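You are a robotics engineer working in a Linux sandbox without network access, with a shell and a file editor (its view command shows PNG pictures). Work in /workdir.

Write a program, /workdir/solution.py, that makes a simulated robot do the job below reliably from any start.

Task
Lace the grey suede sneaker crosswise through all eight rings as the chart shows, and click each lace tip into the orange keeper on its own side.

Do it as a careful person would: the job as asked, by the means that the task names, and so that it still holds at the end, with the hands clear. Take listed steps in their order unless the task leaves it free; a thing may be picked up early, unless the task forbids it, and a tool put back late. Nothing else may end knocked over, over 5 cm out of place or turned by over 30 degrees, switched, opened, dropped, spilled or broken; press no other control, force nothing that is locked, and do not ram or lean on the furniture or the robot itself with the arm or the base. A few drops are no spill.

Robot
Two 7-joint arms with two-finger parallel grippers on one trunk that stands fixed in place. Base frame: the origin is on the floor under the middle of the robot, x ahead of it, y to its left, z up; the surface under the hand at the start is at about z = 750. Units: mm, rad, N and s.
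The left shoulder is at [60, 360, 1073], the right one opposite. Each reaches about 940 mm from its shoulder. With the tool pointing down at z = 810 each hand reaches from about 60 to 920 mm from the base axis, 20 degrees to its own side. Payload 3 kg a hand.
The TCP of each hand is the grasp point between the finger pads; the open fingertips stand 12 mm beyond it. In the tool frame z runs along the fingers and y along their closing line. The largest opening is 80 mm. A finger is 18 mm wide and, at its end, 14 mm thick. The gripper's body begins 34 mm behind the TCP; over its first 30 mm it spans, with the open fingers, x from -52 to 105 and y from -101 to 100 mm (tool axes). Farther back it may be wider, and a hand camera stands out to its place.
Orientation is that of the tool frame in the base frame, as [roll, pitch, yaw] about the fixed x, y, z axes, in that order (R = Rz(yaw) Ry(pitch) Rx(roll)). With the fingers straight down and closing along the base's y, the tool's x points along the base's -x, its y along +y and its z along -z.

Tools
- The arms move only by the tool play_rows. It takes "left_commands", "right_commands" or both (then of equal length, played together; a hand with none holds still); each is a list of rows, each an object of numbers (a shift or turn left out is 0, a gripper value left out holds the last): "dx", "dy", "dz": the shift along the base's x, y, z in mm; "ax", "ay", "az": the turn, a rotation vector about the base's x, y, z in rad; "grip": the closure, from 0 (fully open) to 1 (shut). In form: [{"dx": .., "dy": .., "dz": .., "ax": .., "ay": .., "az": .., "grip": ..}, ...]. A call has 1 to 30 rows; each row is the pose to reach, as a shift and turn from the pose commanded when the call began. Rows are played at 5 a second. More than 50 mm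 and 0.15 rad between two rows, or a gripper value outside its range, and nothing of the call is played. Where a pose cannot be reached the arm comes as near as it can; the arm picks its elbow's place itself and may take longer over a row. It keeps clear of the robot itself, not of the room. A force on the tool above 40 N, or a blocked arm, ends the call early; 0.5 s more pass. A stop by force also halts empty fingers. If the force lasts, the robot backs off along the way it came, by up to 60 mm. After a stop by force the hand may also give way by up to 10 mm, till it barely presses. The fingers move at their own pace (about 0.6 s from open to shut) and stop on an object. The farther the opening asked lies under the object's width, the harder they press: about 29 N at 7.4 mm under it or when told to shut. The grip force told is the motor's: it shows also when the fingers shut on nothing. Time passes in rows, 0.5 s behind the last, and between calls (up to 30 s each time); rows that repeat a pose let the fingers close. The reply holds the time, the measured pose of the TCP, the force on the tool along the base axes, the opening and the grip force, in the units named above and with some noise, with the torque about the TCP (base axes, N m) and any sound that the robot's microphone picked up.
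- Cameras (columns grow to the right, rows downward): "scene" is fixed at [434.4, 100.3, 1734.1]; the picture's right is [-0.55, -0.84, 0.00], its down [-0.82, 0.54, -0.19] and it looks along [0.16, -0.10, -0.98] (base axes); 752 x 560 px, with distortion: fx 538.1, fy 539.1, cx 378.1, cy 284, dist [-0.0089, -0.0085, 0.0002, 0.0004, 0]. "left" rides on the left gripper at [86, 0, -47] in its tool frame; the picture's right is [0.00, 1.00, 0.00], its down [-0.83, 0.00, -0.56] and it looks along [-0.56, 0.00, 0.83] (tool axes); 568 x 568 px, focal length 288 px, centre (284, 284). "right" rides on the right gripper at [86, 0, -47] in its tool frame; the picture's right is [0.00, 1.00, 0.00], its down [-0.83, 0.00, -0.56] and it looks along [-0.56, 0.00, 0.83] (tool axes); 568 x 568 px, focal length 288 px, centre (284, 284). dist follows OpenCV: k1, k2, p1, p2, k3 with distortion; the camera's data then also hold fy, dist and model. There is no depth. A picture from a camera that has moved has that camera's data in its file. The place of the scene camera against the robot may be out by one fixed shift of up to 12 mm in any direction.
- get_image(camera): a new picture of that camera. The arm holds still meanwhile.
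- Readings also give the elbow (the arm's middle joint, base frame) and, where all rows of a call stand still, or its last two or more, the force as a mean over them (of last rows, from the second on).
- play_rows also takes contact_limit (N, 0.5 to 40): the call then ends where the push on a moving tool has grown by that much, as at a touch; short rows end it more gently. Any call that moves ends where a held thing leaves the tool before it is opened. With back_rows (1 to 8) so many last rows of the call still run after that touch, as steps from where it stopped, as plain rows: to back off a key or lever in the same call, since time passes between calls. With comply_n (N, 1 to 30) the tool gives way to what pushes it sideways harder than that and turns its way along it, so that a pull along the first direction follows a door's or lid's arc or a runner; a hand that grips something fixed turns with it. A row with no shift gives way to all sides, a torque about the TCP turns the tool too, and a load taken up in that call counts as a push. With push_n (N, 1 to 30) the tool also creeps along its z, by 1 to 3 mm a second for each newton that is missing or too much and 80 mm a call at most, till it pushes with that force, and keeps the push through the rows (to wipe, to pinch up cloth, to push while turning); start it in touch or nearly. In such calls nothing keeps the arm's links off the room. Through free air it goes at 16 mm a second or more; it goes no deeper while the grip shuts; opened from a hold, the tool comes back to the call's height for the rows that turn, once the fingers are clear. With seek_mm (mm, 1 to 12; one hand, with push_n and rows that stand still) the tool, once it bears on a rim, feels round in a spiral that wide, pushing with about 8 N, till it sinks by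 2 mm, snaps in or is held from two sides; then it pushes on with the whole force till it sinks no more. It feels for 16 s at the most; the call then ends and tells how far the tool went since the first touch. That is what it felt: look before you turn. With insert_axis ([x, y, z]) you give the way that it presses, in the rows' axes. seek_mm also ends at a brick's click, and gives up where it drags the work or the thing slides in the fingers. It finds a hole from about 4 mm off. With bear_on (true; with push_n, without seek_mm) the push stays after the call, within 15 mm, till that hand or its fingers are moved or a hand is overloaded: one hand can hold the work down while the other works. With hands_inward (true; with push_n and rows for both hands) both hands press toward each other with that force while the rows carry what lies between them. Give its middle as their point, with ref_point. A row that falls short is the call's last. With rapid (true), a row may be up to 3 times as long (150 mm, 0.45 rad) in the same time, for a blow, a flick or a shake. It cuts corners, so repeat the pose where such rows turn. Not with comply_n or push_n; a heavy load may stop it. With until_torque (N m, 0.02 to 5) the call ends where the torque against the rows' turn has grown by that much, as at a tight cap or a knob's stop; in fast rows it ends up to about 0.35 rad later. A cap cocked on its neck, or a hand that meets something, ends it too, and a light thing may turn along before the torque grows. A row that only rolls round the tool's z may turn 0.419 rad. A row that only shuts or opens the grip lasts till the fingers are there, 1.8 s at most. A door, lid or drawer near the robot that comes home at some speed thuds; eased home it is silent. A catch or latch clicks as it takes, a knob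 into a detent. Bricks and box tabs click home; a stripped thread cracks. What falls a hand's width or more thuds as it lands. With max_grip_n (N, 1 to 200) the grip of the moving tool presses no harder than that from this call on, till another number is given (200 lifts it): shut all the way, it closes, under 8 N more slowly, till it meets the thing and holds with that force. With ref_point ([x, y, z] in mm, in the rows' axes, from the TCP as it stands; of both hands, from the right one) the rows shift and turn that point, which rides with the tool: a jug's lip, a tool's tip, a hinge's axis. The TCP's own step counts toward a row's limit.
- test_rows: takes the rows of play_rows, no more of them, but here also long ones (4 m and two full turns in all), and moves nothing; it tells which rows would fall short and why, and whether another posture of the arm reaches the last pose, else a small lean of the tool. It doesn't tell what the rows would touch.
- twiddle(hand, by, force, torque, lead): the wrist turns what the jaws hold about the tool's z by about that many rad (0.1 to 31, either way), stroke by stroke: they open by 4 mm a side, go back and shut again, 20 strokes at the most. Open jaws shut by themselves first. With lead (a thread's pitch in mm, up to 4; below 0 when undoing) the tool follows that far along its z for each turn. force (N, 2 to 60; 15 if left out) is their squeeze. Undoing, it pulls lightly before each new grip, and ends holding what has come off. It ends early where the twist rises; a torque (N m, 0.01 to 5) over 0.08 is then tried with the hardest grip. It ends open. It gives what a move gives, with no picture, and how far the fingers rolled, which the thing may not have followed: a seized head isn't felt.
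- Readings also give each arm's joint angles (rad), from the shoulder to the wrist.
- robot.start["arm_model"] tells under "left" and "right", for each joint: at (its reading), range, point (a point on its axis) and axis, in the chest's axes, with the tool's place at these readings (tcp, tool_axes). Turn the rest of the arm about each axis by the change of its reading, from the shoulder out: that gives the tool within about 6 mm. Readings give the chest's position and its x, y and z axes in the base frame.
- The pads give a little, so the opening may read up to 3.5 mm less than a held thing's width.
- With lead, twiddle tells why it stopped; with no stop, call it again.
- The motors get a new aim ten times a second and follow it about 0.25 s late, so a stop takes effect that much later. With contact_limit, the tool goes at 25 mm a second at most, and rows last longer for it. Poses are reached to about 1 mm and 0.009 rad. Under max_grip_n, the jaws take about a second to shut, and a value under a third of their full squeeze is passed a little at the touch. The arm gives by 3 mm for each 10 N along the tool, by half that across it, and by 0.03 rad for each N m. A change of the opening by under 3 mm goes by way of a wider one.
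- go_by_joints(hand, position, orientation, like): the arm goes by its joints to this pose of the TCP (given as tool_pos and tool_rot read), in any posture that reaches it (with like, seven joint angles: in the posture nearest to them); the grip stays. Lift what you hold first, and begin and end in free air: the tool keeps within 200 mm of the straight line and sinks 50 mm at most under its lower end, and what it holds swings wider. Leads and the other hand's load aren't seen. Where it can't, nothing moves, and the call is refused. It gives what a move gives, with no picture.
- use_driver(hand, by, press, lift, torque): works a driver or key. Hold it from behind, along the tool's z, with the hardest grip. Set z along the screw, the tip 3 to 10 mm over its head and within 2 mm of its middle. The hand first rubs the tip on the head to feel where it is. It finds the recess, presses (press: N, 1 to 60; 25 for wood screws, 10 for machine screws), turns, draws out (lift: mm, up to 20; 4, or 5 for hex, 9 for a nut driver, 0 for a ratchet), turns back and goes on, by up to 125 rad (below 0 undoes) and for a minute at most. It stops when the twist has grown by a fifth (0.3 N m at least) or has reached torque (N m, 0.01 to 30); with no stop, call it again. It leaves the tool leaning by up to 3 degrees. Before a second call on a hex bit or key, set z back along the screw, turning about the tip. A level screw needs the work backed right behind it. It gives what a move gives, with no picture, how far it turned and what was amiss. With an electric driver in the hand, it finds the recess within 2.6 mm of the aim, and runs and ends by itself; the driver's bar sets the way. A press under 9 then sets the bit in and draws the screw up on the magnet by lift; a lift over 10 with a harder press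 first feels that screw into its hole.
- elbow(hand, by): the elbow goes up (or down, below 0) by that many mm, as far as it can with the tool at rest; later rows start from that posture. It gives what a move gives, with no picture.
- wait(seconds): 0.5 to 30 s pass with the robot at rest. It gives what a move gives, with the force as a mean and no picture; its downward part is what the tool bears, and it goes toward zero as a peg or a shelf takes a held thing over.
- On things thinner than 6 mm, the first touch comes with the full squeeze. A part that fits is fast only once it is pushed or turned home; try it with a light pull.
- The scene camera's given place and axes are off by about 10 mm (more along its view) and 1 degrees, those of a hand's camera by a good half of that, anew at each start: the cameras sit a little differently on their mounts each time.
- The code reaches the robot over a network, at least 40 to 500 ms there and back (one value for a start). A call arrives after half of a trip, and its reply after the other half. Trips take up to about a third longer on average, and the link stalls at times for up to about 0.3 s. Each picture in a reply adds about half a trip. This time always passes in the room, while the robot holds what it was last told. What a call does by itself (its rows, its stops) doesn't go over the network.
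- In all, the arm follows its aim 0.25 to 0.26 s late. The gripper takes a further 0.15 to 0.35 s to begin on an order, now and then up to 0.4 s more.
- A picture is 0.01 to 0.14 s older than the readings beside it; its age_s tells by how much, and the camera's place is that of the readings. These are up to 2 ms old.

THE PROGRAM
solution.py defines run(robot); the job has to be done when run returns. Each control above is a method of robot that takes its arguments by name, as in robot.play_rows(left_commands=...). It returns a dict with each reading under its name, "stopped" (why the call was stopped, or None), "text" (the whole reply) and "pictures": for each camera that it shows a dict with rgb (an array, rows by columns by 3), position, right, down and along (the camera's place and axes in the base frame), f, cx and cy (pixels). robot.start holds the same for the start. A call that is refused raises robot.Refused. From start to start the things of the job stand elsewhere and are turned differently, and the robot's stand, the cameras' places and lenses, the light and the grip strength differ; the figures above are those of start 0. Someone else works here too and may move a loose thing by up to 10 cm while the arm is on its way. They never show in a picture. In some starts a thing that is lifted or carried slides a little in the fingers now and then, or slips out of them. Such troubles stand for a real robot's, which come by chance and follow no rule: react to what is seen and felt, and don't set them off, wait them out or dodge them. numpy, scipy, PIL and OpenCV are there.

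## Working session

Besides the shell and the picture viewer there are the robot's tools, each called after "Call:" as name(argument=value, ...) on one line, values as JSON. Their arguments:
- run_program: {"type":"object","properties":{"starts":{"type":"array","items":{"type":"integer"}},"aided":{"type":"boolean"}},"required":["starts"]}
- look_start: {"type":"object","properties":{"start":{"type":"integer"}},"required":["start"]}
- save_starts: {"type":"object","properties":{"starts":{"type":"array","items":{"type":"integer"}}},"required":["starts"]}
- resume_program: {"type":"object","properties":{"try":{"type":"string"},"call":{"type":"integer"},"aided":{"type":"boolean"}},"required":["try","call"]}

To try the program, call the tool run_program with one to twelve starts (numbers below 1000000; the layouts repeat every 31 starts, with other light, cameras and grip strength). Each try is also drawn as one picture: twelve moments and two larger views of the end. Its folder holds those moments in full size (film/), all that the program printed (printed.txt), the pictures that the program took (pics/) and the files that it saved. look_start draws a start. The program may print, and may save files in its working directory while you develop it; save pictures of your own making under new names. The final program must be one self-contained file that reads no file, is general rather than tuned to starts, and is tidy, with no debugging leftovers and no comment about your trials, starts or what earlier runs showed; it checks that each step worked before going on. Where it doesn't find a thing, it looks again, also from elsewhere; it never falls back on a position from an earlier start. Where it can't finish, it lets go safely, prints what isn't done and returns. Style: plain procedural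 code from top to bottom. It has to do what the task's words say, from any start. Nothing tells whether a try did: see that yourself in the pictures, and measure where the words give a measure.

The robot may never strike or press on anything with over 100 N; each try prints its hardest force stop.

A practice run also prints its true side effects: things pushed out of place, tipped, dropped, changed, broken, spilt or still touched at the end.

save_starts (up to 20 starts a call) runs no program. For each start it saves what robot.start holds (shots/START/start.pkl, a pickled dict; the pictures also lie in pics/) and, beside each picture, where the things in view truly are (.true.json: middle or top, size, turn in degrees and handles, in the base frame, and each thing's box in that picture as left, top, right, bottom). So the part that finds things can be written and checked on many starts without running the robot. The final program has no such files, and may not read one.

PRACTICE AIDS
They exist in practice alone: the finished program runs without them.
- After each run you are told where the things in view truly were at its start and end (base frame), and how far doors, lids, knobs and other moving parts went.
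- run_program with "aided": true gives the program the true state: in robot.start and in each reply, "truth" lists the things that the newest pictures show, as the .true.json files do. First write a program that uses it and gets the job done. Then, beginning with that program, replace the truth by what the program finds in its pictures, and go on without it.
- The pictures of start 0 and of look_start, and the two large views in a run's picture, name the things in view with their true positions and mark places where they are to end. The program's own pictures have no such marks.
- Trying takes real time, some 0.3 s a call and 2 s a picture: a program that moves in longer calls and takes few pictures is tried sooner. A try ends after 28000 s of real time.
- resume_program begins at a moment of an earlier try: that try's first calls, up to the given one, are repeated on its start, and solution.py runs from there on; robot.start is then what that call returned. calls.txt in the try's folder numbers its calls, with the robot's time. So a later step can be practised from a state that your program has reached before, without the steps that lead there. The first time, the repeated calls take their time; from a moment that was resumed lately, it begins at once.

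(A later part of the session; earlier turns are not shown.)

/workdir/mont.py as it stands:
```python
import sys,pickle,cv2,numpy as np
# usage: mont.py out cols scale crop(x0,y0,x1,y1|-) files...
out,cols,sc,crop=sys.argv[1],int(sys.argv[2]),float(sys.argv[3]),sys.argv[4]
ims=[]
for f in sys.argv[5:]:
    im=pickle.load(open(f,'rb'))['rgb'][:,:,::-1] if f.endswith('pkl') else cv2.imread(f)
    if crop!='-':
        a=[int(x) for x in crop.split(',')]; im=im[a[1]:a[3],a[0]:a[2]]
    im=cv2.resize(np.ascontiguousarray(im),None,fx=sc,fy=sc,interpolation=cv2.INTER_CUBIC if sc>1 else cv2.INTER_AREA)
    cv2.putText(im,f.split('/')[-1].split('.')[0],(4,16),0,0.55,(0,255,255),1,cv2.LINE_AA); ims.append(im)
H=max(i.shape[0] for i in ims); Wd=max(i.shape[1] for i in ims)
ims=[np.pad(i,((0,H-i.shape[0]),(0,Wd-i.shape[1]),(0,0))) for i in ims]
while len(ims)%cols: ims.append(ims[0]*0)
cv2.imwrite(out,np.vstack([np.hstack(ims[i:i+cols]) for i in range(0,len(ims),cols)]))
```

```bash
cd /workdir; cat p2.py
```

```text
def check_shoe(job, view):
    """Follow the shoe if this view shows that it has moved."""
    pixels = keeper_holes(view, reach=130)
    if pixels is not None:
        right, left = (at_height(view, pixel, KEEPER[2]) for pixel in pixels)
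        if np.linalg.norm((right + left) / 2 - KEEPER) < 1.5 and abs(left[0] - right[0]) < 0.7:
            return True
    return False


def measure_shoe(job):
    find_shoe(job)
    views = [view_keeper(job, yaw, 0, 0, 70, 0, 130) for yaw in (-45, 0, 45)]
    sightings = [(view, pixels) for view in views if (pixels := keeper_holes(view)) is not None]
    if len(sightings) < 2:
        raise Trouble("the keeper could not be measured")
    fit, _ = fit_keeper(sightings, fit_mount=False)
    move_frame(job, fit[:3], fit[3])


# ---------------------------------------------------------------- finding a tip

def make_tip(nose, axis):
    axis = unit(axis)
    return SimpleNamespace(nose=nose, axis=axis, middle=nose - TIP_LENGTH / 2 * axis, rear=nose - TIP_LENGTH * axis)


def brass_marks(view, near):
    """The two end pixels of each slim brass mark that has a tip's size at about that point's distance."""
    scale = pixels_per_mm(view, near)
    mask = brass_mask(view)
    disc = cv2.getStructuringElement(cv2.MORPH_ELLIPSE, (int(5 * scale) | 1,) * 2)
    count, labels, stats, _ = cv2.connectedComponentsWithStats(cv2.morphologyEx(mask.astype(np.uint8), cv2.MORPH_CLOSE, disc))
    marks = []
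    for i in np.flatnonzero((stats[:, 4] > 45 * scale ** 2) & (stats[:, 4] < 520 * scale ** 2)):
        pixels = np.argwhere(labels == i)[:, ::-1]
        middle = pixels.mean(0)
        spreads, directions = np.linalg.eigh(np.cov(pixels.T))
        along = (pixels - middle) @ directions[:, 1]
        if 2.6 < np.sqrt(12 * spreads[0]) / scale < 9.5 and 12 < np.ptp(along) / scale < 60:
            marks.append(middle + np.outer([along.min(), along.max()], directions[:, 1]))
    return marks


def crossing(views, pixels):
    """The point nearest to the rays through one pixel of each view, and by how much they miss it."""
    across = [np.eye(3) - np.outer(d, d) for d in map(ray, views, pixels)]
    point = np.linalg.solve(sum(across), sum(a @ view.position for a, view in zip(across, views)))
    return point, sum(np.linalg.norm(a @ (point - view.position)) for a, view in zip(across, views))


def whiteness_beyond(views, end, outward):
    sideways = unit(np.cross(outward, end - views[0].position))
    points = end + np.array([[a * outward + b * sideways for b in (-2, 0, 2)] for a in (3, 5, 7)])
    return np.mean([np.log(sample(view, np.minimum(view.red, view.blue), points).max(1) + 5) for view in views])


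def tips_in(views, near, heading):
    """The tips that both views show; the lace tells a tip's rear from its nose."""
    tips = []
    for first, second in itertools.product(*(brass_marks(view, near) for view in views)):
        for other in (second, second[::-1]):
            (nose, nose_miss), (rear, rear_miss) = (crossing(views, pair) for pair in zip(first, other))
            length = np.linalg.norm(nose - rear)
            if max(nose_miss, rear_miss) > 3.5 or not 19 < length < 42 or not -5 < min(nose[2], rear[2]) < 160:
                continue
            axis = (nose - rear) / length
            if whiteness_beyond(views, nose, axis) - whiteness_beyond(views, rear, -axis) > 0.35 * axis @ heading:
                nose, rear, axis = rear, nose, -axis
            slant = abs(unit(rear - (views[0].position + views[1].position) / 2) @ axis)
            length -= TIP_RADIUS * slant / max(np.sqrt(1 - slant ** 2), 0.5)
            tip = make_tip(nose - np.clip(length - TIP_LENGTH, -2, 2) / 2 * axis, axis)
            tip.views, tip.length = views, length
            tips.append(tip)
    return tips


def tips_near(job, place, heading, ahead=None):
    """Take two pictures side by side over a place and return the tips there, the nearest first."""
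    ahead = level(heading if ahead is None else ahead)
    centre = np.r_[place[:2], max(100.0, place[2] + 48)]
    for turn in (0, 30, -30, 180):
        axes = hand_axes(about(UP, turn) @ ahead)
        if lean_and_yaw(job, centre, axes)[2] > 20:
            break
    views = []
    for aside in (-30, 30):
        position = brought_in_reach(job, centre + axes @ [-25, aside, 0], axes)
        position[2] = max(position[2], shoe_height(position + grid(range(-28, 29, 2), range(-28, 29, 2), (0,))).max() + 24)
        if views or np.linalg.norm((position - pose(job)[0])[:2]) < 70 and pose(job)[1][:, 0] @ axes[:, 0] > 0.8:
            now, now_axes = pose(job)
            travel(job, (np.r_[now[:2], max(now[2], position[2])], now_axes), (position, axes))
        else:
            hop(job, position, axes, opening=30)
        views.append(look(job))
    return sorted(tips_in(views, place, heading), key=lambda tip: np.linalg.norm(tip.middle - place))


def search_tips(job):
    """Survey the shoe and the table round it; yields the place and direction of each brass mark."""
    axes = hand_axes(level(shoulder(job)))
    for along, across in ((-90, 0), (-90, -170), (-90, 170), (-250, 0), (20, -110), (20, 110)):
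        hop(job, brought_in_reach(job, np.array([along, across, 290.0]), axes), axes, opening=80)
        view = look(job)
        found = []
        for mark in brass_marks(view, view.position * [1, 1, 0] + [0, 0, 30] - 100 * axes[:, 0]):
            heights = np.arange(130.0, 0.0, -2.0)
            line = np.array([at_height(view, mark.mean(0), height) for height in heights])
            height = heights[np.argmax(heights <= shoe_height(line) + 3)]
            first, second = (at_height(view, pixel, height) for pixel in mark)
            if np.linalg.norm(first + second) / 2 < END_LENGTH and np.linalg.norm(first - second) < 60:
                found.append(((first + second) / 2, unit(second - first)))
        yield found


def find_tip(job, end):
    """Look for this end's tip where it was left, and everywhere else if it is not there."""
    other = job.ends[-end.home].tip.middle

    def is_ours(tip):
        return np.linalg.norm(tip.middle - other) > min(25, np.linalg.norm(tip.middle - end.tip.middle))

    tips = [tip for tip in tips_near(job, end.tip.middle, end.tip.axis) if is_ours(tip)]
    if tips and np.linalg.norm(tips[0].middle - end.tip.middle) < 60:
        end.tip = tips[0]
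        return end.tip
    for found in search_tips(job):
        for place, direction in sorted(found, key=lambda mark: np.linalg.norm(mark[0] - end.tip.middle))[:4]:
            if np.linalg.norm((place - other)[:2]) > 25:
                outward = direction * np.sign(direction[1] * place[1] + 1e-9)
                tips = [tip for tip in tips_near(job, place, np.zeros(3), outward) if is_ours(tip)]
                if tips:
                    end.tip = tips[0]
                    return end.tip
    raise Trouble("a lace tip is not to be seen")


def lies_on_table(tip):
    return max(tip.nose[2], tip.rear[2]) < 5.5 and tip.length > 31


def lies_in_ring(tip, row, side):
    ring = row_point(row, side)
    if side * tip.axis[1] < 0.4:
        return False
    out = (tip.nose[1] - ring[1]) / tip.axis[1]
    return 8 < out < TIP_LENGTH + 4 and np.linalg.norm(tip.nose - out * tip.axis - ring) < 6.5


# ---------------------------------------------------------------- taking and laying down a tip

def finger_points(opening):
    across = np.r_[opening / 2:opening / 2 + FINGER_THICKNESS + 1:2]
    return grid(range(-9, 10, 3), np.r_[-across, across], (FINGER_END,))


def blocked_share(tip, position, axes, opening):
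    """How much of the table under and between the fingers is covered by anything but this tip."""
    points = position + grid(range(-10, 11, 2), np.arange(-15 - opening / 2, 15.1 + opening / 2), (FINGER_END,)) @ axes.T
    points[:, 2] = 2
    beside = abs((points - tip.rear) @ np.cross(UP, level(tip.axis)))
    points = points[beside > 5.5 + 0.3 * np.maximum((tip.rear - points) @ tip.axis, 0)]
    return 1 - np.mean(np.max([sample(view, table_mask(view), points) for view in tip.views], axis=0))


def rear_grasp_pose(tip, upright, yaw=0):
    """For threading, the nose points toward the camera; to be stood upright, away from it."""
    heading = about(UP, yaw) @ level(tip.axis)
    if upright:
        axes = hand_axes(-heading) @ about([0, 1, 0], -KEEPER_LEAN)
        touch, corner = tip.rear - 1.0 * tip.axis, [PAD_HALF, 0, FINGER_END]
    else:
        axes = hand_axes(heading)
        touch, corner = tip.rear + 0.5 * tip.axis, [0, 0, FINGER_END]
    return np.r_[touch[:2], 0.6] - axes @ corner, axes


def plan_rear_grasp(job, tip, upright):
    if not lies_on_table(tip):
        return None
    for yaw in (0, 10, -10, 18, -18, 24, -24, 30, -30) if not upright else (0, 8, -8):
        position, axes = rear_grasp_pose(tip, upright, yaw)
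        opening = 13 + abs(yaw) / 3
        if in_reach(job, position, axes) and body_is_clear(position, axes) and blocked_share(tip, position, axes, opening) < 0.02:
            return position, axes, opening
    return None


def plan_any_grasp(job, tip):
    """The grasp with most room for the fingers, wherever and however the tip lies."""
    best, least = None, np.inf
    for from_nose, yaw, roll in itertools.product((5, 12, 18, 25, 32), range(-180, 180, 15), (0, -15, 15)):
        slope = np.clip(np.degrees(np.arcsin(tip.axis[2])) * np.cos(np.radians(yaw)), -20, 20)
        axes = hand_axes(about(UP, yaw) @ level(tip.axis)) @ about([0, 1, 0], slope) @ about([1, 0, 0], roll)
        askew = abs(axes[:, 1] @ tip.axis)
        if askew > 0.55:
            continue
        opening = 12 + 20 * askew
        position = tip.nose - from_nose * tip.axis - 6.5 * axes[:, 2]
        fingers = position + finger_points(opening) @ axes.T
        sunk = max(np.max(shoe_height(fingers) - fingers[:, 2]), 0)
        cost = sunk + 6 * askew + abs(roll) / 15 + from_nose / 30 + abs(yaw) / 120
        if cost < least and in_reach(job, position, axes) and body_is_clear(position + sunk * UP, axes, margin=3):
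            cost += 60 * blocked_share(tip, position, axes, opening) * (tip.middle[2] < 8)
            if cost < least:
                position[2] += max(-1.0 - fingers[:, 2].min(), 0)
                best, least = (position, axes, opening), cost
    if best is None:
        raise Trouble("a lace tip lies where the hand cannot take it")
    return best


def grip_tip(job, tip, position, axes, opening, feel=False):
    """Come down on a tip, close the fingers and note how it sits in them."""
    above = position - 14 * axes[:, 2]
    now, now_axes = pose(job)
    hop(job, above, axes, opening=opening,
        height=max(above[2] + 15, now[2]) if np.linalg.norm((now - position)[:2]) < 75 and now_axes[:, 0] @ axes[:, 0] > 0.7 else TRAVEL_HEIGHT)
    settle(job, above, axes, tolerance=1.0)
    if feel:
        travel(job, (position, axes), step=1.5, contact_limit=3, may_stop=True)
    else:
        travel(job, (position, axes), step=4)
        for _ in range(6):
            if abs(pose(job)[0][2] - position[2]) < 0.45:
                break
            travel(job, (position, axes))
    play(job, [{"grip": 1.0}], max_grip_n=7)
    play(job, [{"grip": 1.0}] * 2, max_grip_n=200)
    position, axes = pose(job)
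    if not 2.6 < jaw_width(job) < 6:
        raise Trouble("the fingers missed the tip")
    nose, axis = axes.T @ (tip.nose - position), axes.T @ tip.axis
    from_nose = np.clip((nose - [0, 0, 9]) @ axis, 0, TIP_LENGTH)
    in_jaws = unit(axis * [1, 0, 1])
    job.held = make_tip((nose - from_nose * axis) * [1, 0, 1] + from_nose * in_jaws, in_jaws)


def holding(job, nose, axes):
    """The pose that puts the held tip's nose at a point."""
    return nose - axes @ job.held.nose, axes


def release(job, end, opening):
    position, axes = pose(job)
    end.tip = make_tip(position + axes @ job.held.nose, axes @ job.held.axis)
    job.held = None
    set_opening(job, opening)


def free_spot(job, start, side, upright, parking=False):
    """Look over the table on one side of the shoe and choose where a tip can be laid and taken again."""
    axes = hand_axes(about(UP, -20 * side * (job.hand == "right")) @ (side * LEFT))
    hop(job, brought_in_reach(job, np.array([-75.0, side * 135, 225.0]), axes), axes)
    view = look(job)
    along, across = np.arange(-250, 131, 2), side * np.arange(40, 291, 2)
    free = sample(view, table_mask(view), grid(along, across, (2,))).reshape(len(along), len(across)) > 0.5
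    room = 2 * ndimage.distance_transform_edt(np.pad(free, 1))[1:-1, 1:-1]

    def room_at(point):
        return room[int((point[0] + 250) / 2), int((abs(point[1]) - 40) / 2)]

    choices = []
    for u, v, turn in grid(range(-160, 41, 10), range(115, 216, 10), range(-45, 46, 15)):
        heading = about(UP, turn) @ (side * LEFT)
        tip = make_tip(np.array([u, side * v, TIP_RADIUS]) + TIP_LENGTH * heading, heading)
        bend = np.degrees(np.arccos(np.clip(level(tip.rear - start) @ heading, -1, 1)))
        wanted = np.array([10.0, side * 190]) if parking else np.array([start[0] - 35, side * 125])
        cost = (max(34 - room_at(tip.rear), 0) ** 2 / 10 + max(22 - room_at(tip.nose), 0) ** 2 / 10
                + np.linalg.norm(tip.rear[:2] - wanted) / 25 + (bend / 20) ** 2 + abs(turn) / 30)
        choices.append((cost, tip))
    for _, tip in sorted(choices, key=lambda choice: choice[0]):
        axes = hand_axes(tip.axis)
        poses = [(tip.nose + 10 * UP, axes), (tip.rear + 10 * UP, axes), rear_grasp_pose(tip, upright)]
        if all(in_reach(job, p + 4 * level(p - shoulder(job)), a) and body_is_clear(p, a, margin=12) for p, a in poses):
            return tip
    raise Trouble("there is no free place on the table")


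def lay_down(job, end, spot, height):
    """Carry the held tip out to a spot on the table and let go of it there."""
    axes = hand_axes(spot.axis * np.sign(job.held.axis[0] + 0.05))
    position, _ = holding(job, spot.nose, axes)
    position[2] = max(FINGER_END, job.held.nose[2] + TIP_RADIUS, job.held.rear[2] + TIP_RADIUS) + 0.8
    over = brought_in_reach(job, np.r_[position[:2] - 20 * spot.axis[:2], height], axes)
    travel(job, (over, axes), (position + 12 * UP - 4 * spot.axis, axes), step=15)
    travel(job, (position, axes), step=4)
    release(job, end, 14)
    travel(job, (position + 30 * UP, axes), step=15)


def shift_tip(job, end, upright):
    """Take a tip from wherever it lies to a free spot on its side of the shoe."""
    spot = free_spot(job, row_point(end.rings, end.side), end.side, upright)
    position, axes, opening = plan_any_grasp(job, end.tip)
    grip_tip(job, end.tip, position, axes, opening, feel=True)
    travel(job, (brought_in_reach(job, np.r_[position[:2], TRAVEL_HEIGHT], axes), axes), step=10, contact_limit=5)
    lay_down(job, end, spot, TRAVEL_HEIGHT)


# ---------------------------------------------------------------- lacing

def draw_out(job, end):
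    """Take the nose that sticks out of a ring, draw the tip through and lay it on the table."""
    tip, side = end.tip, -end.side
    ring = row_point(end.rings + 1, side)
    spot = free_spot(job, ring, side, upright=False)
    axes = hand_axes(level(tip.axis) + np.clip(tip.axis[2], -0.3, 0.1) * UP, 0.25 * HEEL - UP)
    out = (tip.nose[1] - ring[1]) / tip.axis[1]
    from_nose = min(5.0, out - PAD_HALF - 4 - 24 * abs(axes[1, 1]))
    grip_tip(job, tip, tip.nose - from_nose * tip.axis - 7 * axes[:, 2], axes, 13, feel=True)
    position, axes = pose(job)
    clear = position + 35 * level(tip.axis + side * LEFT) + 5 * UP
    travel(job, (clear, axes), step=4, contact_limit=6)
    lay_down(job, end, spot, clear[2] - 10)


def free_length(end):
    return END_LENGTH - 68.0 * end.rings


def draw_slack(job, end, slack=20.0):
    """Lift the held tip until the lace has run through its last ring."""
    ring = row_point(end.rings, end.side)
    position, axes = pose(job)
    foot = np.array([np.clip(position[0], -130, -60), end.side * 125.0, 0.0])
    top = foot + UP * (ring[2] + np.sqrt((free_length(end) - slack) ** 2 - np.sum((foot - ring)[:2] ** 2)))
    for lean in range(0, 75, 5):
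        top_axes = about(np.cross(level(foot - shoulder(job)), UP), lean) @ axes
        top_position = top - top_axes @ job.held.rear
        if wrist_distance(job, top_position, top_axes) < WRIST_REACH - 15:
            break
    return travel(job, (np.r_[position[:2], 140.0], axes), (top_position, top_axes), step=5, contact_limit=4, may_stop=True)


def check_hold(job, view):
    """Correct the held tip's place in the fingers by where the camera sees its two ends."""
    position, axes = pose(job)
    camera, held = axes.T @ (view.position - position), job.held

    def bearings(tip):
        """Angles, in the plane of the pads, under which the nose's outline and the rear's rim are seen."""
        dome, rim = tip.nose - TIP_RADIUS * tip.axis - camera, tip.rear - TIP_RADIUS * np.cross(tip.axis, LEFT) - camera
        return np.array([np.arctan2(dome[0], dome[2]) + TIP_RADIUS / np.linalg.norm(dome), np.arctan2(rim[0], rim[2])])

    nose_bearing, rear_bearing = bearings(held)
    angles, across = np.arange(nose_bearing + 0.12, rear_bearing - 0.08, -0.002), np.arange(-5, 5.1, 0.25)
    points = np.array([[[camera[0] + (held.middle[2] - camera[2]) * np.tan(angle), y, held.middle[2]] for y in across] for angle in angles])
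    labels, count = ndimage.label(sample(view, brass_mask(view), position + points @ axes.T) > 0.5)
    brass = labels == 1 + np.argmax(np.bincount(labels.ravel(), minlength=2)[1:])
    rows = np.flatnonzero(brass.sum(1) > 5)
    if len(rows) < len(angles) / 3 or rows[0] == 0 or rows[-1] == len(angles) - 1:
        raise Trouble("the tip has slid in the fingers")
    beside = across[np.nonzero(brass[rows[0] + 15:rows[0] + 45])[1]].mean()

    def slid(x):
        axis = about(LEFT, x[2]) @ held.axis
        return make_tip(held.rear + [x[0], 0, x[1]] + TIP_LENGTH * axis, axis)

    fit = least_squares(lambda x: np.r_[(bearings(slid(x)) - angles[rows[[0, -1]]]) / [0.003, 0.005], x / [2.5, 0.7, 3.5]], np.zeros(3))
    tip = slid(fit.x)
    print("hold", fit.x, beside, "cost %.1f" % fit.cost)
    if fit.cost > 6 or tip.rear[0] > PAD_HALF - 3 or tip.rear[0] < -6:
        raise Trouble("the tip has slid in the fingers")
    job.held = make_tip(tip.nose + beside * LEFT, tip.axis + beside / TIP_LENGTH * LEFT)


def put_through(job, end):
    """Bring the held tip across the shoe and push it through the next ring from the inside."""
    row, side = end.rings + 1, -end.side
    ring = row_point(row, side)
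    gap = (ROWS[row - 1, 0] + ring[0]) / 2
    fingers = (0.45 if row == 4 else 0.3) * HEEL - UP
    straight = hand_axes(side * LEFT + 0.05 * HEEL, fingers)
    aimed = hand_axes(side * LEFT + 0.18 * HEEL, fingers)
    outside = brought_in_reach(job, np.array([gap - 25, -side * 175, 190.0]), hand_axes(straight[:, 0]))
    travel(job, (outside, hand_axes(straight[:, 0])), step=20)
    if not check_shoe(job, look(job)):
        print("shoe moved?")
    over = np.array([gap + 1, side * (ring[1] * side - 7), ring[2] + 18])
    travel(job, holding(job, over - 100 * straight[:, 0] + 8 * UP, straight), holding(job, over, straight), step=12)
    check_hold(job, look(job))
    axis = aimed @ job.held.axis
    centre = ring - (1.0 if row == 4 else 0.0) * HEEL
    before = holding(job, centre - 6 * axis, aimed)
    travel(job, holding(job, over - 17 * UP, straight), before, step=4, contact_limit=8)
    settle(job, *before, point=job.held.nose)
    out = job.held.nose[0] - PAD_HALF - 4.5
    travel(job, holding(job, centre + out * axis, aimed), step=3, contact_limit=4)
    release(job, end, 9)
    position, axes = pose(job)
    travel(job, (position - 28 * axes[:, 2], axes), step=7)


def lace_step(job, end):
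    """Look at the tip and do the next thing that its place calls for."""
    tip = find_tip(job, end)
    if end.entered and -end.side * tip.rear[1] > ROWS[0, 1] + 4:
        end.rings, end.side = end.rings + 1, -end.side
    end.entered = end.rings < 4 and lies_in_ring(tip, end.rings + 1, -end.side)
    if end.entered:
        return draw_out(job, end)
    grasp = plan_rear_grasp(job, tip, upright=False)
    if grasp is None:
        return shift_tip(job, end, upright=False)
    if end.rings == 4:
        spot = free_spot(job, row_point(4, end.side), end.side, upright=True, parking=True)
    grip_tip(job, tip, *grasp)
    if end.rings:
        print("draw", end.rings, draw_slack(job, end))
    else:
        position, axes = pose(job)
        travel(job, (np.r_[position[:2], 140.0], axes), step=20)
    if end.rings < 4:
        return put_through(job, end)
    lay_down(job, end, spot, 120)
    end.laced = True


def make_ends(job):
    job.ends = {side: SimpleNamespace(home=side, side=side, rings=0, entered=False, laced=False, clicked=False,
                                      tip=make_tip(np.array([-158.0, side * 135, TIP_RADIUS]), -HEEL)) for side in (1, -1)}

KEEPER_LEAN = 15
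```

```bash
cd /workdir; cat x1.py spy.py off.py; ls runs | tail -20; tail -40 runs/011_start7/log.txt | cut -c1-260
```

```text
def main(robot):
    job = begin(robot); calibrate(job); make_ends(job)
    print('mount', job.mount[:3], np.degrees(job.mount[3:]), job.origin)
    end = job.ends[-1]
    tip = find_tip(job, end)
    grip_tip(job, tip, *plan_rear_grasp(job, tip, False))
    position, axes = pose(job)
    travel(job, (np.r_[position[:2], 140.0], axes), step=20)
    check_hold(job, look(job))
    spot = make_tip(np.array([-100., -236, 2.5]), -LEFT)
    lay_down(job, end, spot, 150)
    tip = find_tip(job, end)
    grip_tip(job, tip, *rear_grasp_pose(tip, True), 13)
    p, R = pose(job)
    travel(job, (p + 170 * UP, R), step=20); look(job)
    d = about(UP, 65 if job.hand == 'left' else -65) @ level(-shoulder(job))
    axes = hand_axes(UP, d) @ about([0, 1, 0], -KEEPER_LEAN)
    print('tip axis', axes @ job.held.axis)
    hole = KEEPER - HOLE_OFFSET * LEFT
    travel(job, holding(job, hole + 50 * UP, axes), step=20); look(job)
    travel(job, holding(job, hole + 5 * UP, axes), step=8)
    settle(job, *holding(job, hole + 5 * UP, axes), point=job.held.nose, tolerance=0.5); look(job)
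    for depth in range(-3, 22, 2):
        stop = travel(job, holding(job, hole - depth * UP, axes), step=1, contact_limit=15, may_stop=True)
        p, R = pose(job); print('   nose', p + R @ job.held.nose - hole, job.axes.T @ job.reading.get(job.hand + '_mean force', np.zeros(3)))
        if stop: break
    look(job)
    release(job, end, 14)
    p, R = pose(job)
    travel(job, (p - 40 * R[:, 2], R), step=8); look(job)
    travel(job, (p - 60 * R[:, 2] + 40 * UP, R), step=8); look(job)


# ======================= development logging =======================
import inspect, pickle, traceback, time
np.set_printoptions(precision=1, suppress=True, linewidth=220)
LOG = open('log.txt', 'w')
DEV = SimpleNamespace(n=0, job=None)
_print = print
def print(*a):
    _print(*a, file=LOG, flush=True)
def state():
    j = DEV.job
    def tp(t): return None if t is None else (t.nose.tolist(), t.axis.tolist())
    return dict(hand=j.hand, shoulder=j.shoulder.tolist(), origin=j.origin.tolist(), axes=j.axes.tolist(), mount=j.mount.tolist(), held=tp(j.held),
                ends={s: {k: (tp(v) if k == 'tip' else (v.item() if isinstance(v, np.generic) else v)) for k, v in vars(e).items()} for s, e in getattr(j, 'ends', {}).items()})
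def restore(robot, st):
    def tp(t): return None if t is None else make_tip(np.array(t[0]), np.array(t[1]))
    job = SimpleNamespace(robot=robot, reading=robot.wait(seconds=0.5), hand=st['hand'], held=tp(st['held']), **{k: np.array(st[k]) for k in ('shoulder', 'origin', 'axes', 'mount')})
    job.ends = {s: SimpleNamespace(**{k: (tp(v) if k == 'tip' else v) for k, v in e.items()}) for s, e in st['ends'].items()}
    return job
STATES = open('states.txt', 'w')
class Spy:
    def __init__(s, robot): s.r = robot; s.start = robot.start; s.Refused = robot.Refused
    def __getattr__(s, name):
        def call(**kw):
            names = []
            f = inspect.currentframe().f_back
            while f and f.f_code.co_name != 'run':
                if 'job' in f.f_locals: DEV.job = f.f_locals['job']
                if f.f_code.co_name not in ('play', 'travel', 'look', '<listcomp>', 'main', 'hop'): names.append(f.f_code.co_name)
                f = f.f_back
            if DEV.job: _print(DEV.n, repr(state()), file=STATES, flush=True)
            r = getattr(s.r, name)(**kw); DEV.n += 1; j = DEV.job
            tag = '<'.join(names[:3])
            if name == 'get_image':
                tr = [((j.axes.T @ (np.array(t['centre']) - j.origin)).round().tolist(), t.get('tilt')) for t in r.get('truth') or [] if 'tip' in t['name']] if j else ''
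                print(DEV.n, 'PIC', tag, tr)
            elif j and j.hand + '_tool_pos' in r:
                h = j.hand; p, R = pose(SimpleNamespace(**{**vars(j), 'reading': r}))
                extra = [l for l in r['text'].split('\n') if l and not l.startswith(('left', 'right', 'chest', 'clock'))]
                print(DEV.n, 't%.0f' % r['clock'], tag, 'p', p, 'az %.0f' % np.degrees(np.arctan2(R[1, 0], R[0, 0])), 'F', j.axes.T @ r[h + '_force'], 'w', r[h + '_grip_width'], 'q7 %.2f' % r[h + '_joint angles'][6], r['stopped'] or '', extra or '')
            return r
        return call
_settle = settle
def settle(job, position, axes, point=np.zeros(3), tolerance=0.7):
    _settle(job, position, axes, point, tolerance); p, R = pose(job)
    print('   settled', p + R @ point - position - axes @ point, np.degrees(Rotation.from_matrix(R @ axes.T).as_rotvec()))
_find_tip = find_tip
def find_tip(job, end):
    t = _find_tip(job, end); print('   TIP', end.home, 'rings', end.rings, 'nose', t.nose, 'mid', t.middle, 'axis', (t.axis * 100).round(), 'len %.1f' % t.length); return t
_grip_tip = grip_tip
def grip_tip(job, *a, **k):
    _grip_tip(job, *a, **k); print('   HELD', job.held.nose, (job.held.axis * 100).round())
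def run(robot):
    try: main(Spy(robot))
    except Exception:
        _print(traceback.format_exc()[-600:]); print(traceback.format_exc())
    _print('calls', DEV.n, 'cpu %.0f' % time.process_time())
"""offline helpers: load the program and the pictures of a run"""
import json,glob,ast,sys,cv2,numpy as np
exec(open('/workdir/p1.py').read()+open('/workdir/p2.py').read())
np.set_printoptions(precision=1,suppress=True,linewidth=200)
def states(run):
    return {int(l.split(' ',1)[0]):ast.literal_eval(l.split(' ',1)[1].replace('np.True_','True').replace('np.False_','False')) for l in open(f'{run}/states.txt')}
def job_at(run,n):
    st=states(run); st=st[max(k for k in st if k<=n)]
    tp=lambda t: None if t is None else make_tip(np.array(t[0]),np.array(t[1]))
    job=SimpleNamespace(hand=st['hand'],held=tp(st['held']),**{k:np.array(st[k]) for k in('shoulder','origin','axes','mount')})
    job.ends={s:SimpleNamespace(**{k:(tp(v) if k=='tip' else v) for k,v in e.items()}) for s,e in st['ends'].items()}
    return job
def pic_file(run,n):
    ns=[int(l.split()[0]) for l in open(f'{run}/log.txt') if ' PIC ' in l[:10]]
    fs=sorted(f for f in glob.glob(f'{run}/pics/*.png') if not f.split('/')[-1].startswith('000'))
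    return fs[ns.index(n)]
def view_at(run,n):
    job=job_at(run,n-1); f=pic_file(run,n); p=json.load(open(f[:-3]+'json')); p['rgb']=cv2.imread(f)[:,:,::-1]
    v=remounted(as_view(job,p),job.mount); v.rgb=p['rgb']; return v
008_start17
008_start21
008_start22
008_start25
008_start28
008_start30
008_start7
008_start9
009_start0
009_start21
009_start25
009_start7
010_start0
010_start21
010_start25
010_start7
011_start0
011_start21
011_start25
011_start7
46 PIC  [([-139.0, 135.0, 3.0], 90), ([-100.0, -218.0, 172.0], 90)]
tip axis [-0.  0. -1.]
47 t79  p [-13.8  -9.6 206.5] az -14 F [0.5 1.1 0.1] w 3.9 q7 -1.14  
48 PIC  [([-139.0, 135.0, 3.0], 90), ([-2.0, -12.0, 193.0], 0)]
49 t81  p [-10.9 -10.9 161.5] az -13 F [-0.4 -0.6 -0.2] w 3.9 q7 -1.08  
50 t82 settle<settle p [-11.3 -10.1 161.4] az -15 F [-0.6  0.4  0.6] w 3.9 q7 -1.08  
   settled [ 0.3  0.  -0.3] [ 0.3  0.3 -0.3]
51 PIC  [([-139.0, 135.0, 3.0], 90), ([-0.0, -13.0, 148.0], 1)]
52 t83  p [-11.5 -10.  160.5] az -14 F [ 0.1  0.2 -0.5] w 3.9 q7 -1.07  
   nose [0.4 0.2 3.9] [0. 0. 0.]
53 t85  p [-11.8 -10.4 157.8] az -13 F [0.6 0.6 0.5] w 3.9 q7 -1.07  
   nose [-0.1 -0.4  1.2] [0. 0. 0.]
54 t86  p [-12.3  -9.7 154.7] az -14 F [ 0.3 -0.9  0.6] w 3.9 q7 -1.07  
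   nose [-0.6  0.2 -1.9] [0. 0. 0.]
55 t87  p [-12.  -10.3 153.7] az -15 F [ 0.7 -0.4  0.3] w 3.9 q7 -1.06  
   nose [-0.3  0.  -2.9] [0. 0. 0.]
56 t88  p [-12.1 -10.2 152.3] az -15 F [0.4 0.1 0.8] w 3.9 q7 -1.06  
   nose [-0.3  0.1 -4.3] [0. 0. 0.]
57 t90  p [-11.9 -10.3 149.2] az -13 F [-0.2  0.7 -0.4] w 3.9 q7 -1.06  
   nose [-0.  -0.3 -7.4] [0. 0. 0.]
58 t91  p [-11.3 -10.1 148.2] az -13 F [-1.8 -1.7  1.2] w 3.9 q7 -1.06  
   nose [ 0.2 -0.1 -8.5] [0. 0. 0.]
59 t93  p [-11.7  -9.9 147.2] az -15 F [-11.5  -6.4  13. ] w 3.9 q7 -1.05  ['heard: snap']
   nose [ 0.2  0.2 -9.4] [0. 0. 0.]
60 t94  p [-11.8 -10.1 147. ] az -15 F [-1.3  0.  18.3] w 3.9 q7 -1.05  
   nose [ 0.2  0.  -9.5] [0. 0. 0.]
61 t96  p [-11.7 -10.2 141.9] az -14 F [-1.1 -1.4 19.3] w 3.9 q7 -1.06  
   nose [  0.2  -0.2 -14.7] [0. 0. 0.]
62 t98  p [-11.6 -10.4 140. ] az -15 F [ 1.8  1.3 18.8] w 3.9 q7 -1.06  
   nose [  0.2  -0.1 -16.6] [0. 0. 0.]
63 t99  p [-11.4 -10.5 137.7] az -14 F [-2.3 -1.7 19.3] w 3.9 q7 -1.06  
   nose [  0.2  -0.5 -19. ] [0. 0. 0.]
64 t100  p [-11.6 -10.2 136.7] az -14 F [-1.5 -1.2 20.5] w 3.9 q7 -1.06  
   nose [  0.1  -0.1 -19.9] [0. 0. 0.]
65 PIC  [([-139.0, 135.0, 3.0], 90), ([-0.0, -13.0, 133.0], 0)]
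66 t102 set_opening<release p [-11.6 -10.2 136.7] az -14 F [-0.1  1.1 -0.2] w 14.0 q7 -1.06  
67 t104  p [-49.8  -1.4 139.4] az -13 F [-0.5  0.6 -0.2] w 14.0 q7 -1.06  
68 PIC  [([-139.0, 135.0, 3.0], 90), ([-0.0, -13.0, 133.0], 0)]
69 t106  p [-67.9   4.6 191.7] az -14 F [-1.3 -0.5 -0.8] w 14.0 q7 -1.12  
70 PIC  [([-139.0, 135.0, 3.0], 90), ([-0.0, -13.0, 133.0], 0)]
```

```bash
cd /workdir; for s in 0 21 25; do echo == $s; grep -n -A200 'tip axis' runs/011_start$s/log.txt | grep -E 'heard|nose|stop|left the|PIC' | cut -c1-220 | tail -24; done; grep -n 'hold' runs/011_start*/log.txt | cut -c1-160; ls runs/011_start7/pics | tail -8
```

```text
== 0
57-48 PIC  [([-140.0, 134.0, 2.0], 90), ([1.0, -15.0, 194.0], 0)]
66-56 PIC  [([-140.0, 134.0, 2.0], 90), ([-0.0, -14.0, 147.0], 1)]
68-   nose [-0.2  0.4  3.3] [0. 0. 0.]
70-   nose [0.3 0.9 1.1] [0. 0. 0.]
72-   nose [ 0.1 -0.6 -0.9] [0. 0. 0.]
74-   nose [-1.1 -0.8 -2.8] [0. 0. 0.]
76-   nose [ 0.6  1.  -6.5] [0. 0. 0.]
78-   nose [ 0.8 -0.4 -6.9] [0. 0. 0.]
80-   nose [-0.8  0.3 -8.2] [0. 0. 0.]
81-64 t91  p [ -0.4 -26.  145. ] az 92 F [-4.7 -1.9  2.2] w 4.1 q7 -0.80  ['heard: snap']
82-   nose [ -0.9   0.2 -11.2] [0. 0. 0.]
84-   nose [ -0.8   0.5 -11.4] [0. 0. 0.]
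86-   nose [ -0.2  -0.1 -11.6] [0. 0. 0.]
88-   nose [ -0.4   0.4 -14.7] [0. 0. 0.]
90-   nose [ -0.1   0.7 -19. ] [0. 0. 0.]
91-69 t99  p [  1.6 -25.5 136.6] az 92 F [-0.5 -0.2  2.9] w 3.8 q7 -0.79 stopped in row 3 (left hand): the force on the tool changed by as much as was asked; the commanded pose now lies on the row's line, as far along as
92-   nose [  1.1   0.7 -19.6] [0. 0. 0.]
93-70 PIC  [([-140.0, 134.0, 2.0], 90), ([1.0, -14.0, 133.0], 0)]
94-71 t100 set_opening<release p [  1.5 -25.6 135.6] az 92 F [-2.8 -2.1  1.2] w 18.0 q7 -0.79  ['heard: pop']
95-72 t102  p [  2.3 -36.1 139.4] az 92 F [0.6 0.3 0. ] w 13.0 q7 -0.79 stopped in row 3 (left hand): the held thing left the tool; the commanded pose is now the measured one ['stopped in row 3 (left hand): the held thin
104-    raise Trouble(f"the arm was stopped: {stopped}")
105-<run_path>.Trouble: the arm was stopped: stopped in row 3 (left hand): the held thing left the tool; the commanded pose is now the measured one
== 21
57-48 PIC  [([-140.0, 136.0, 2.0], 90), ([-1.0, -13.0, 194.0], 1)]
61-51 PIC  [([-140.0, 136.0, 2.0], 90), ([-1.0, -13.0, 149.0], 0)]
63-   nose [ 0.5 -0.4  3.7] [0. 0. 0.]
65-   nose [ 0.3 -0.   1.2] [0. 0. 0.]
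67-   nose [-0.2  0.5 -0.8] [0. 0. 0.]
69-   nose [-0.1  0.2 -3.2] [0. 0. 0.]
71-   nose [-0.1 -0.1 -4.5] [0. 0. 0.]
73-   nose [-0.  -0.2 -7.6] [0. 0. 0.]
75-   nose [-0.4 -0.3 -8.9] [0. 0. 0.]
77-   nose [  0.7   0.5 -10.6] [0. 0. 0.]
78-60 t106  p [ -7.2 -23.4 143.5] az 59 F [-3.6  2.9  3.3] w 4.1 q7 -0.97  ['heard: snap']
79-   nose [ -0.1   0.8 -12.1] [0. 0. 0.]
81-   nose [ -0.3   0.9 -12.1] [0. 0. 0.]
83-   nose [ -0.    1.1 -12.2] [0. 0. 0.]
85-   nose [  0.    0.9 -19.7] [0. 0. 0.]
87-   nose [  0.2   0.7 -19.7] [0. 0. 0.]
88-65 PIC  [([-140.0, 136.0, 2.0], 90), ([-0.0, -12.0, 132.0], 2)]
91-68 PIC  [([-140.0, 136.0, 2.0], 90), ([-1.0, -12.0, 132.0], 0)]
93-70 PIC  [([-140.0, 136.0, 2.0], 90), ([-1.0, -12.0, 132.0], 0)]
== 25
60-51 PIC  [([-140.0, 136.0, 3.0], 90), ([1.0, -12.0, 194.0], 0)]
69-59 PIC  [([-140.0, 136.0, 3.0], 90), ([-0.0, -13.0, 149.0], 0)]
71-   nose [ 0.2 -0.2  3.4] [0. 0. 0.]
73-   nose [ 0.1 -0.4  0.9] [0. 0. 0.]
75-   nose [ 0.3  0.  -1.5] [0. 0. 0.]
77-   nose [-0.3  0.4 -2.6] [0. 0. 0.]
79-   nose [-0.3 -0.1 -4.9] [0. 0. 0.]
81-   nose [ 0.4  0.2 -6.7] [0. 0. 0.]
83-   nose [ 0.1  0.2 -9.2] [0. 0. 0.]
84-67 t116  p [-12.6 -15.1 145.3] az 12 F [-2.7  3.1  0.8] w 4.0 q7 -0.63  ['heard: snap']
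85-   nose [ -0.9   0.2 -11. ] [0. 0. 0.]
87-   nose [ -1.2   0.3 -11.2] [0. 0. 0.]
89-   nose [ -1.    0.4 -11.3] [0. 0. 0.]
91-   nose [  0.5   0.8 -15.6] [0. 0. 0.]
93-   nose [  0.9   0.9 -17.3] [0. 0. 0.]
95-   nose [  0.8   0.8 -19.6] [0. 0. 0.]
96-73 PIC  [([-140.0, 136.0, 3.0], 90), ([-1.0, -12.0, 133.0], 0)]
99-76 PIC  [([-140.0, 136.0, 3.0], 90), ([-1.0, -13.0, 133.0], 0)]
101-78 PIC  [([-140.0, 136.0, 3.0], 90), ([-1.0, -13.0, 133.0], 0)]
runs/011_start0/log.txt:33:hold [2.2 0.3 1.1] -0.4323308270676692 cost 0.7
runs/011_start21/log.txt:34:hold [2.2 0.5 2.3] -1.8360655737704918 cost 1.0
runs/011_start25/log.txt:35:hold [1.6 0.2 1. ] -0.29469026548672567 cost 0.4
runs/011_start7/log.txt:35:hold [0.9 0.2 1.1] 0.0 cost 0.2
063_right.json
063_right.png
080_right.json
080_right.png
084_right.json
084_right.png
086_right.json
086_right.png
```

View /workdir/runs/011_start7/film.png

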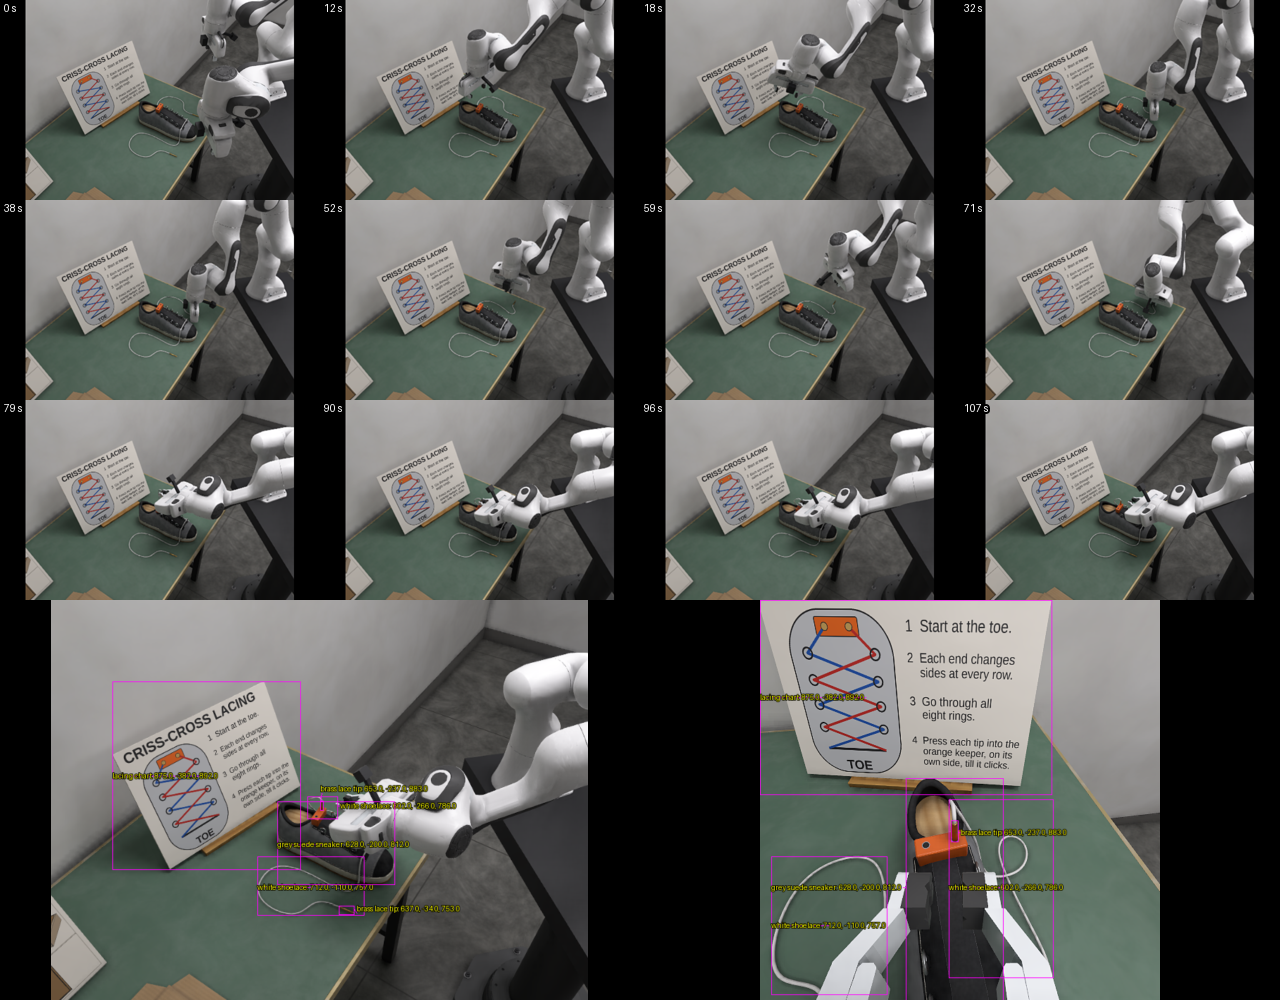

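```bash
cd /workdir; sed -n 57,96p runs/011_start0/log.txt | cut -c1-200; for s in 21 25; do echo; grep -A14 'snap' runs/011_start$s/log.txt | cut -c1-150; done; ls runs/011_start0/pics | tail -6; ls runs/011_start0
```

```text
48 PIC  [([-140.0, 134.0, 2.0], 90), ([1.0, -15.0, 194.0], 0)]
49 t74  p [ -0.1 -25.  160.5] az 92 F [-0.  -0.4 -0.1] w 4.1 q7 -0.81  
50 t75 settle<settle p [  0.3 -26.1 161.9] az 92 F [-0.2 -0.7 -0.8] w 4.1 q7 -0.81  
51 t76 settle<settle p [  0.1 -25.7 160.7] az 92 F [0.4 0.3 0.5] w 4.1 q7 -0.81  
52 t77 settle<settle p [  0.5 -25.7 161.7] az 91 F [-0.1  0.5 -0.2] w 4.1 q7 -0.82  
53 t78 settle<settle p [  0.8 -26.7 160.6] az 92 F [-0.7 -0.5  0. ] w 4.1 q7 -0.81  
54 t79 settle<settle p [  0.9 -26.7 160.7] az 92 F [-0.  -0.3 -0.1] w 4.1 q7 -0.81  
55 t80 settle<settle p [  0.  -27.1 160.9] az 92 F [-0.7 -0.2 -0.2] w 4.1 q7 -0.82  
   settled [-0.5 -1.3 -0.4] [-0.6  0.1 -0.1]
56 PIC  [([-140.0, 134.0, 2.0], 90), ([-0.0, -14.0, 147.0], 1)]
57 t81  p [  0.2 -25.9 159.5] az 92 F [-0.5 -0.2 -0.3] w 4.1 q7 -0.81  
   nose [-0.2  0.4  3.3] [0. 0. 0.]
58 t82  p [  0.7 -25.4 157.3] az 92 F [-1.1 -0.1 -0.1] w 4.1 q7 -0.81  
   nose [0.3 0.9 1.1] [0. 0. 0.]
59 t84  p [  0.8 -26.8 155.3] az 91 F [ 0.4 -0.4  0.3] w 4.1 q7 -0.82  
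   nose [ 0.1 -0.6 -0.9] [0. 0. 0.]
60 t85  p [ -0.7 -27.  153.4] az 92 F [0.  0.3 0.4] w 4.1 q7 -0.80  
   nose [-1.1 -0.8 -2.8] [0. 0. 0.]
61 t87  p [  1.1 -25.2 149.7] az 92 F [-1.9 -0.9  1. ] w 4.1 q7 -0.81  
   nose [ 0.6  1.  -6.5] [0. 0. 0.]
62 t88  p [  1.3 -26.7 149.3] az 92 F [-3.  -1.  -0.1] w 4.1 q7 -0.80  
   nose [ 0.8 -0.4 -6.9] [0. 0. 0.]
63 t89  p [ -0.5 -25.7 148.1] az 93 F [ 0.1 -0.2  0.1] w 4.1 q7 -0.80  
   nose [-0.8  0.3 -8.2] [0. 0. 0.]
64 t91  p [ -0.4 -26.  145. ] az 92 F [-4.7 -1.9  2.2] w 4.1 q7 -0.80  ['heard: snap']
   nose [ -0.9   0.2 -11.2] [0. 0. 0.]
65 t92  p [ -0.3 -25.8 144.8] az 92 F [-9.6 -2.6  5.9] w 4.1 q7 -0.79  
   nose [ -0.8   0.5 -11.4] [0. 0. 0.]
66 t94  p [  0.3 -26.4 144.6] az 92 F [-13.8  -3.8   9.1] w 4.1 q7 -0.80  
   nose [ -0.2  -0.1 -11.6] [0. 0. 0.]
67 t96  p [  0.1 -25.9 141.4] az 92 F [-9.7  1.  12.1] w 4.1 q7 -0.79  
   nose [ -0.4   0.4 -14.7] [0. 0. 0.]
68 t98  p [  0.5 -25.6 137.1] az 92 F [-17.9  -4.1  15.4] w 4.1 q7 -0.79  
   nose [ -0.1   0.7 -19. ] [0. 0. 0.]
69 t99  p [  1.6 -25.5 136.6] az 92 F [-0.5 -0.2  2.9] w 3.8 q7 -0.79 stopped in row 3 (left hand): the force on the tool changed by as much as was asked; the commanded pose now lies on the row's line
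   nose [  1.1   0.7 -19.6] [0. 0. 0.]
70 PIC  [([-140.0, 134.0, 2.0], 90), ([1.0, -14.0, 133.0], 0)]
71 t100 set_opening<release p [  1.5 -25.6 135.6] az 92 F [-2.8 -2.1  1.2] w 18.0 q7 -0.79  ['heard: pop']
72 t102  p [  2.3 -36.1 139.4] az 92 F [0.6 0.3 0. ] w 13.0 q7 -0.79 stopped in row 3 (left hand): the held thing left the tool; the commanded pose is now the measured one ['stopped in row 3 (left han
Traceback (most recent call last):

60 t106  p [ -7.2 -23.4 143.5] az 59 F [-3.6  2.9  3.3] w 4.1 q7 -0.97  ['heard: snap']
   nose [ -0.1   0.8 -12.1] [0. 0. 0.]
61 t107  p [ -7.2 -23.4 143.5] az 57 F [-6.   3.5  8.4] w 4.0 q7 -0.98  
   nose [ -0.3   0.9 -12.1] [0. 0. 0.]
62 t109  p [ -7.  -23.4 143.4] az 58 F [-9.1  4.  14.8] w 4.0 q7 -0.98  
   nose [ -0.    1.1 -12.2] [0. 0. 0.]
63 t112  p [ -6.9 -23.2 136. ] az 58 F [-12.4   6.2  14.7] w 4.1 q7 -0.97  
   nose [  0.    0.9 -19.7] [0. 0. 0.]
64 t113  p [ -6.9 -23.4 136. ] az 58 F [-9.5  6.6 17. ] w 4.1 q7 -0.97  
   nose [  0.2   0.7 -19.7] [0. 0. 0.]
65 PIC  [([-140.0, 136.0, 2.0], 90), ([-0.0, -12.0, 132.0], 2)]
66 t115 set_opening<release p [ -6.6 -23.5 136.3] az 59 F [0.9 1.1 0. ] w 14.1 q7 -0.97  
67 t117  p [-27.3 -59.6 136.6] az 58 F [-0.4  0.7 -0.1] w 14.1 q7 -0.95  
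68 PIC  [([-140.0, 136.0, 2.0], 90), ([-1.0, -12.0, 132.0], 0)]
69 t120  p [-37.  -72.9 192.6] az 58 F [0.4 0.7 0.3] w 14.1 q7 -1.00  

67 t116  p [-12.6 -15.1 145.3] az 12 F [-2.7  3.1  0.8] w 4.0 q7 -0.63  ['heard: snap']
   nose [ -0.9   0.2 -11. ] [0. 0. 0.]
68 t118  p [-12.6 -15.  145.2] az 11 F [-3.   1.6  4.9] w 4.0 q7 -0.63  
   nose [ -1.2   0.3 -11.2] [0. 0. 0.]
69 t120  p [-12.5 -15.1 145.1] az 10 F [-4.8  1.6 11.4] w 4.0 q7 -0.63  
   nose [ -1.    0.4 -11.3] [0. 0. 0.]
70 t122  p [-11.3 -14.6 140.7] az 11 F [-5.1  1.1 14.7] w 4.0 q7 -0.62  
   nose [  0.5   0.8 -15.6] [0. 0. 0.]
71 t124  p [-10.9 -14.5 139. ] az 11 F [-3.5  1.4 18.4] w 4.0 q7 -0.62  
   nose [  0.9   0.9 -17.3] [0. 0. 0.]
72 t126  p [-10.6 -14.5 136.9] az 11 F [-3.1  7.7 20.4] w 4.0 q7 -0.62  
   nose [  0.8   0.8 -19.6] [0. 0. 0.]
73 PIC  [([-140.0, 136.0, 3.0], 90), ([-1.0, -12.0, 133.0], 0)]
74 t128 set_opening<release p [-10.6 -14.6 136.9] az 11 F [ 0.5 -0.1 -0.4] w 14.2 q7 -0.62  
75 t130  p [-46.5 -25.1 137.6] az 13 F [0.1 0.5 0.5] w 14.2 q7 -0.63  
059_left.json
059_left.png
069_left.json
069_left.png
086_left.json
086_left.png
calls.txt
film
film.png
log.txt
pics
printed.txt
solution.py
states.txt
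```

```bash
cd /workdir; f=$(ls runs/011_start0/pics/*.png | tail -3); python3 mont.py /tmp/m.png 3 1 - $f; ls runs/011_start0/film
```

```text
00_0s.png
01_12s.png
02_18s.png
03_32s.png
04_44s.png
05_50s.png
06_61s.png
07_68s.png
08_80s.png
09_91s.png
10_96s.png
11_102s.png
```

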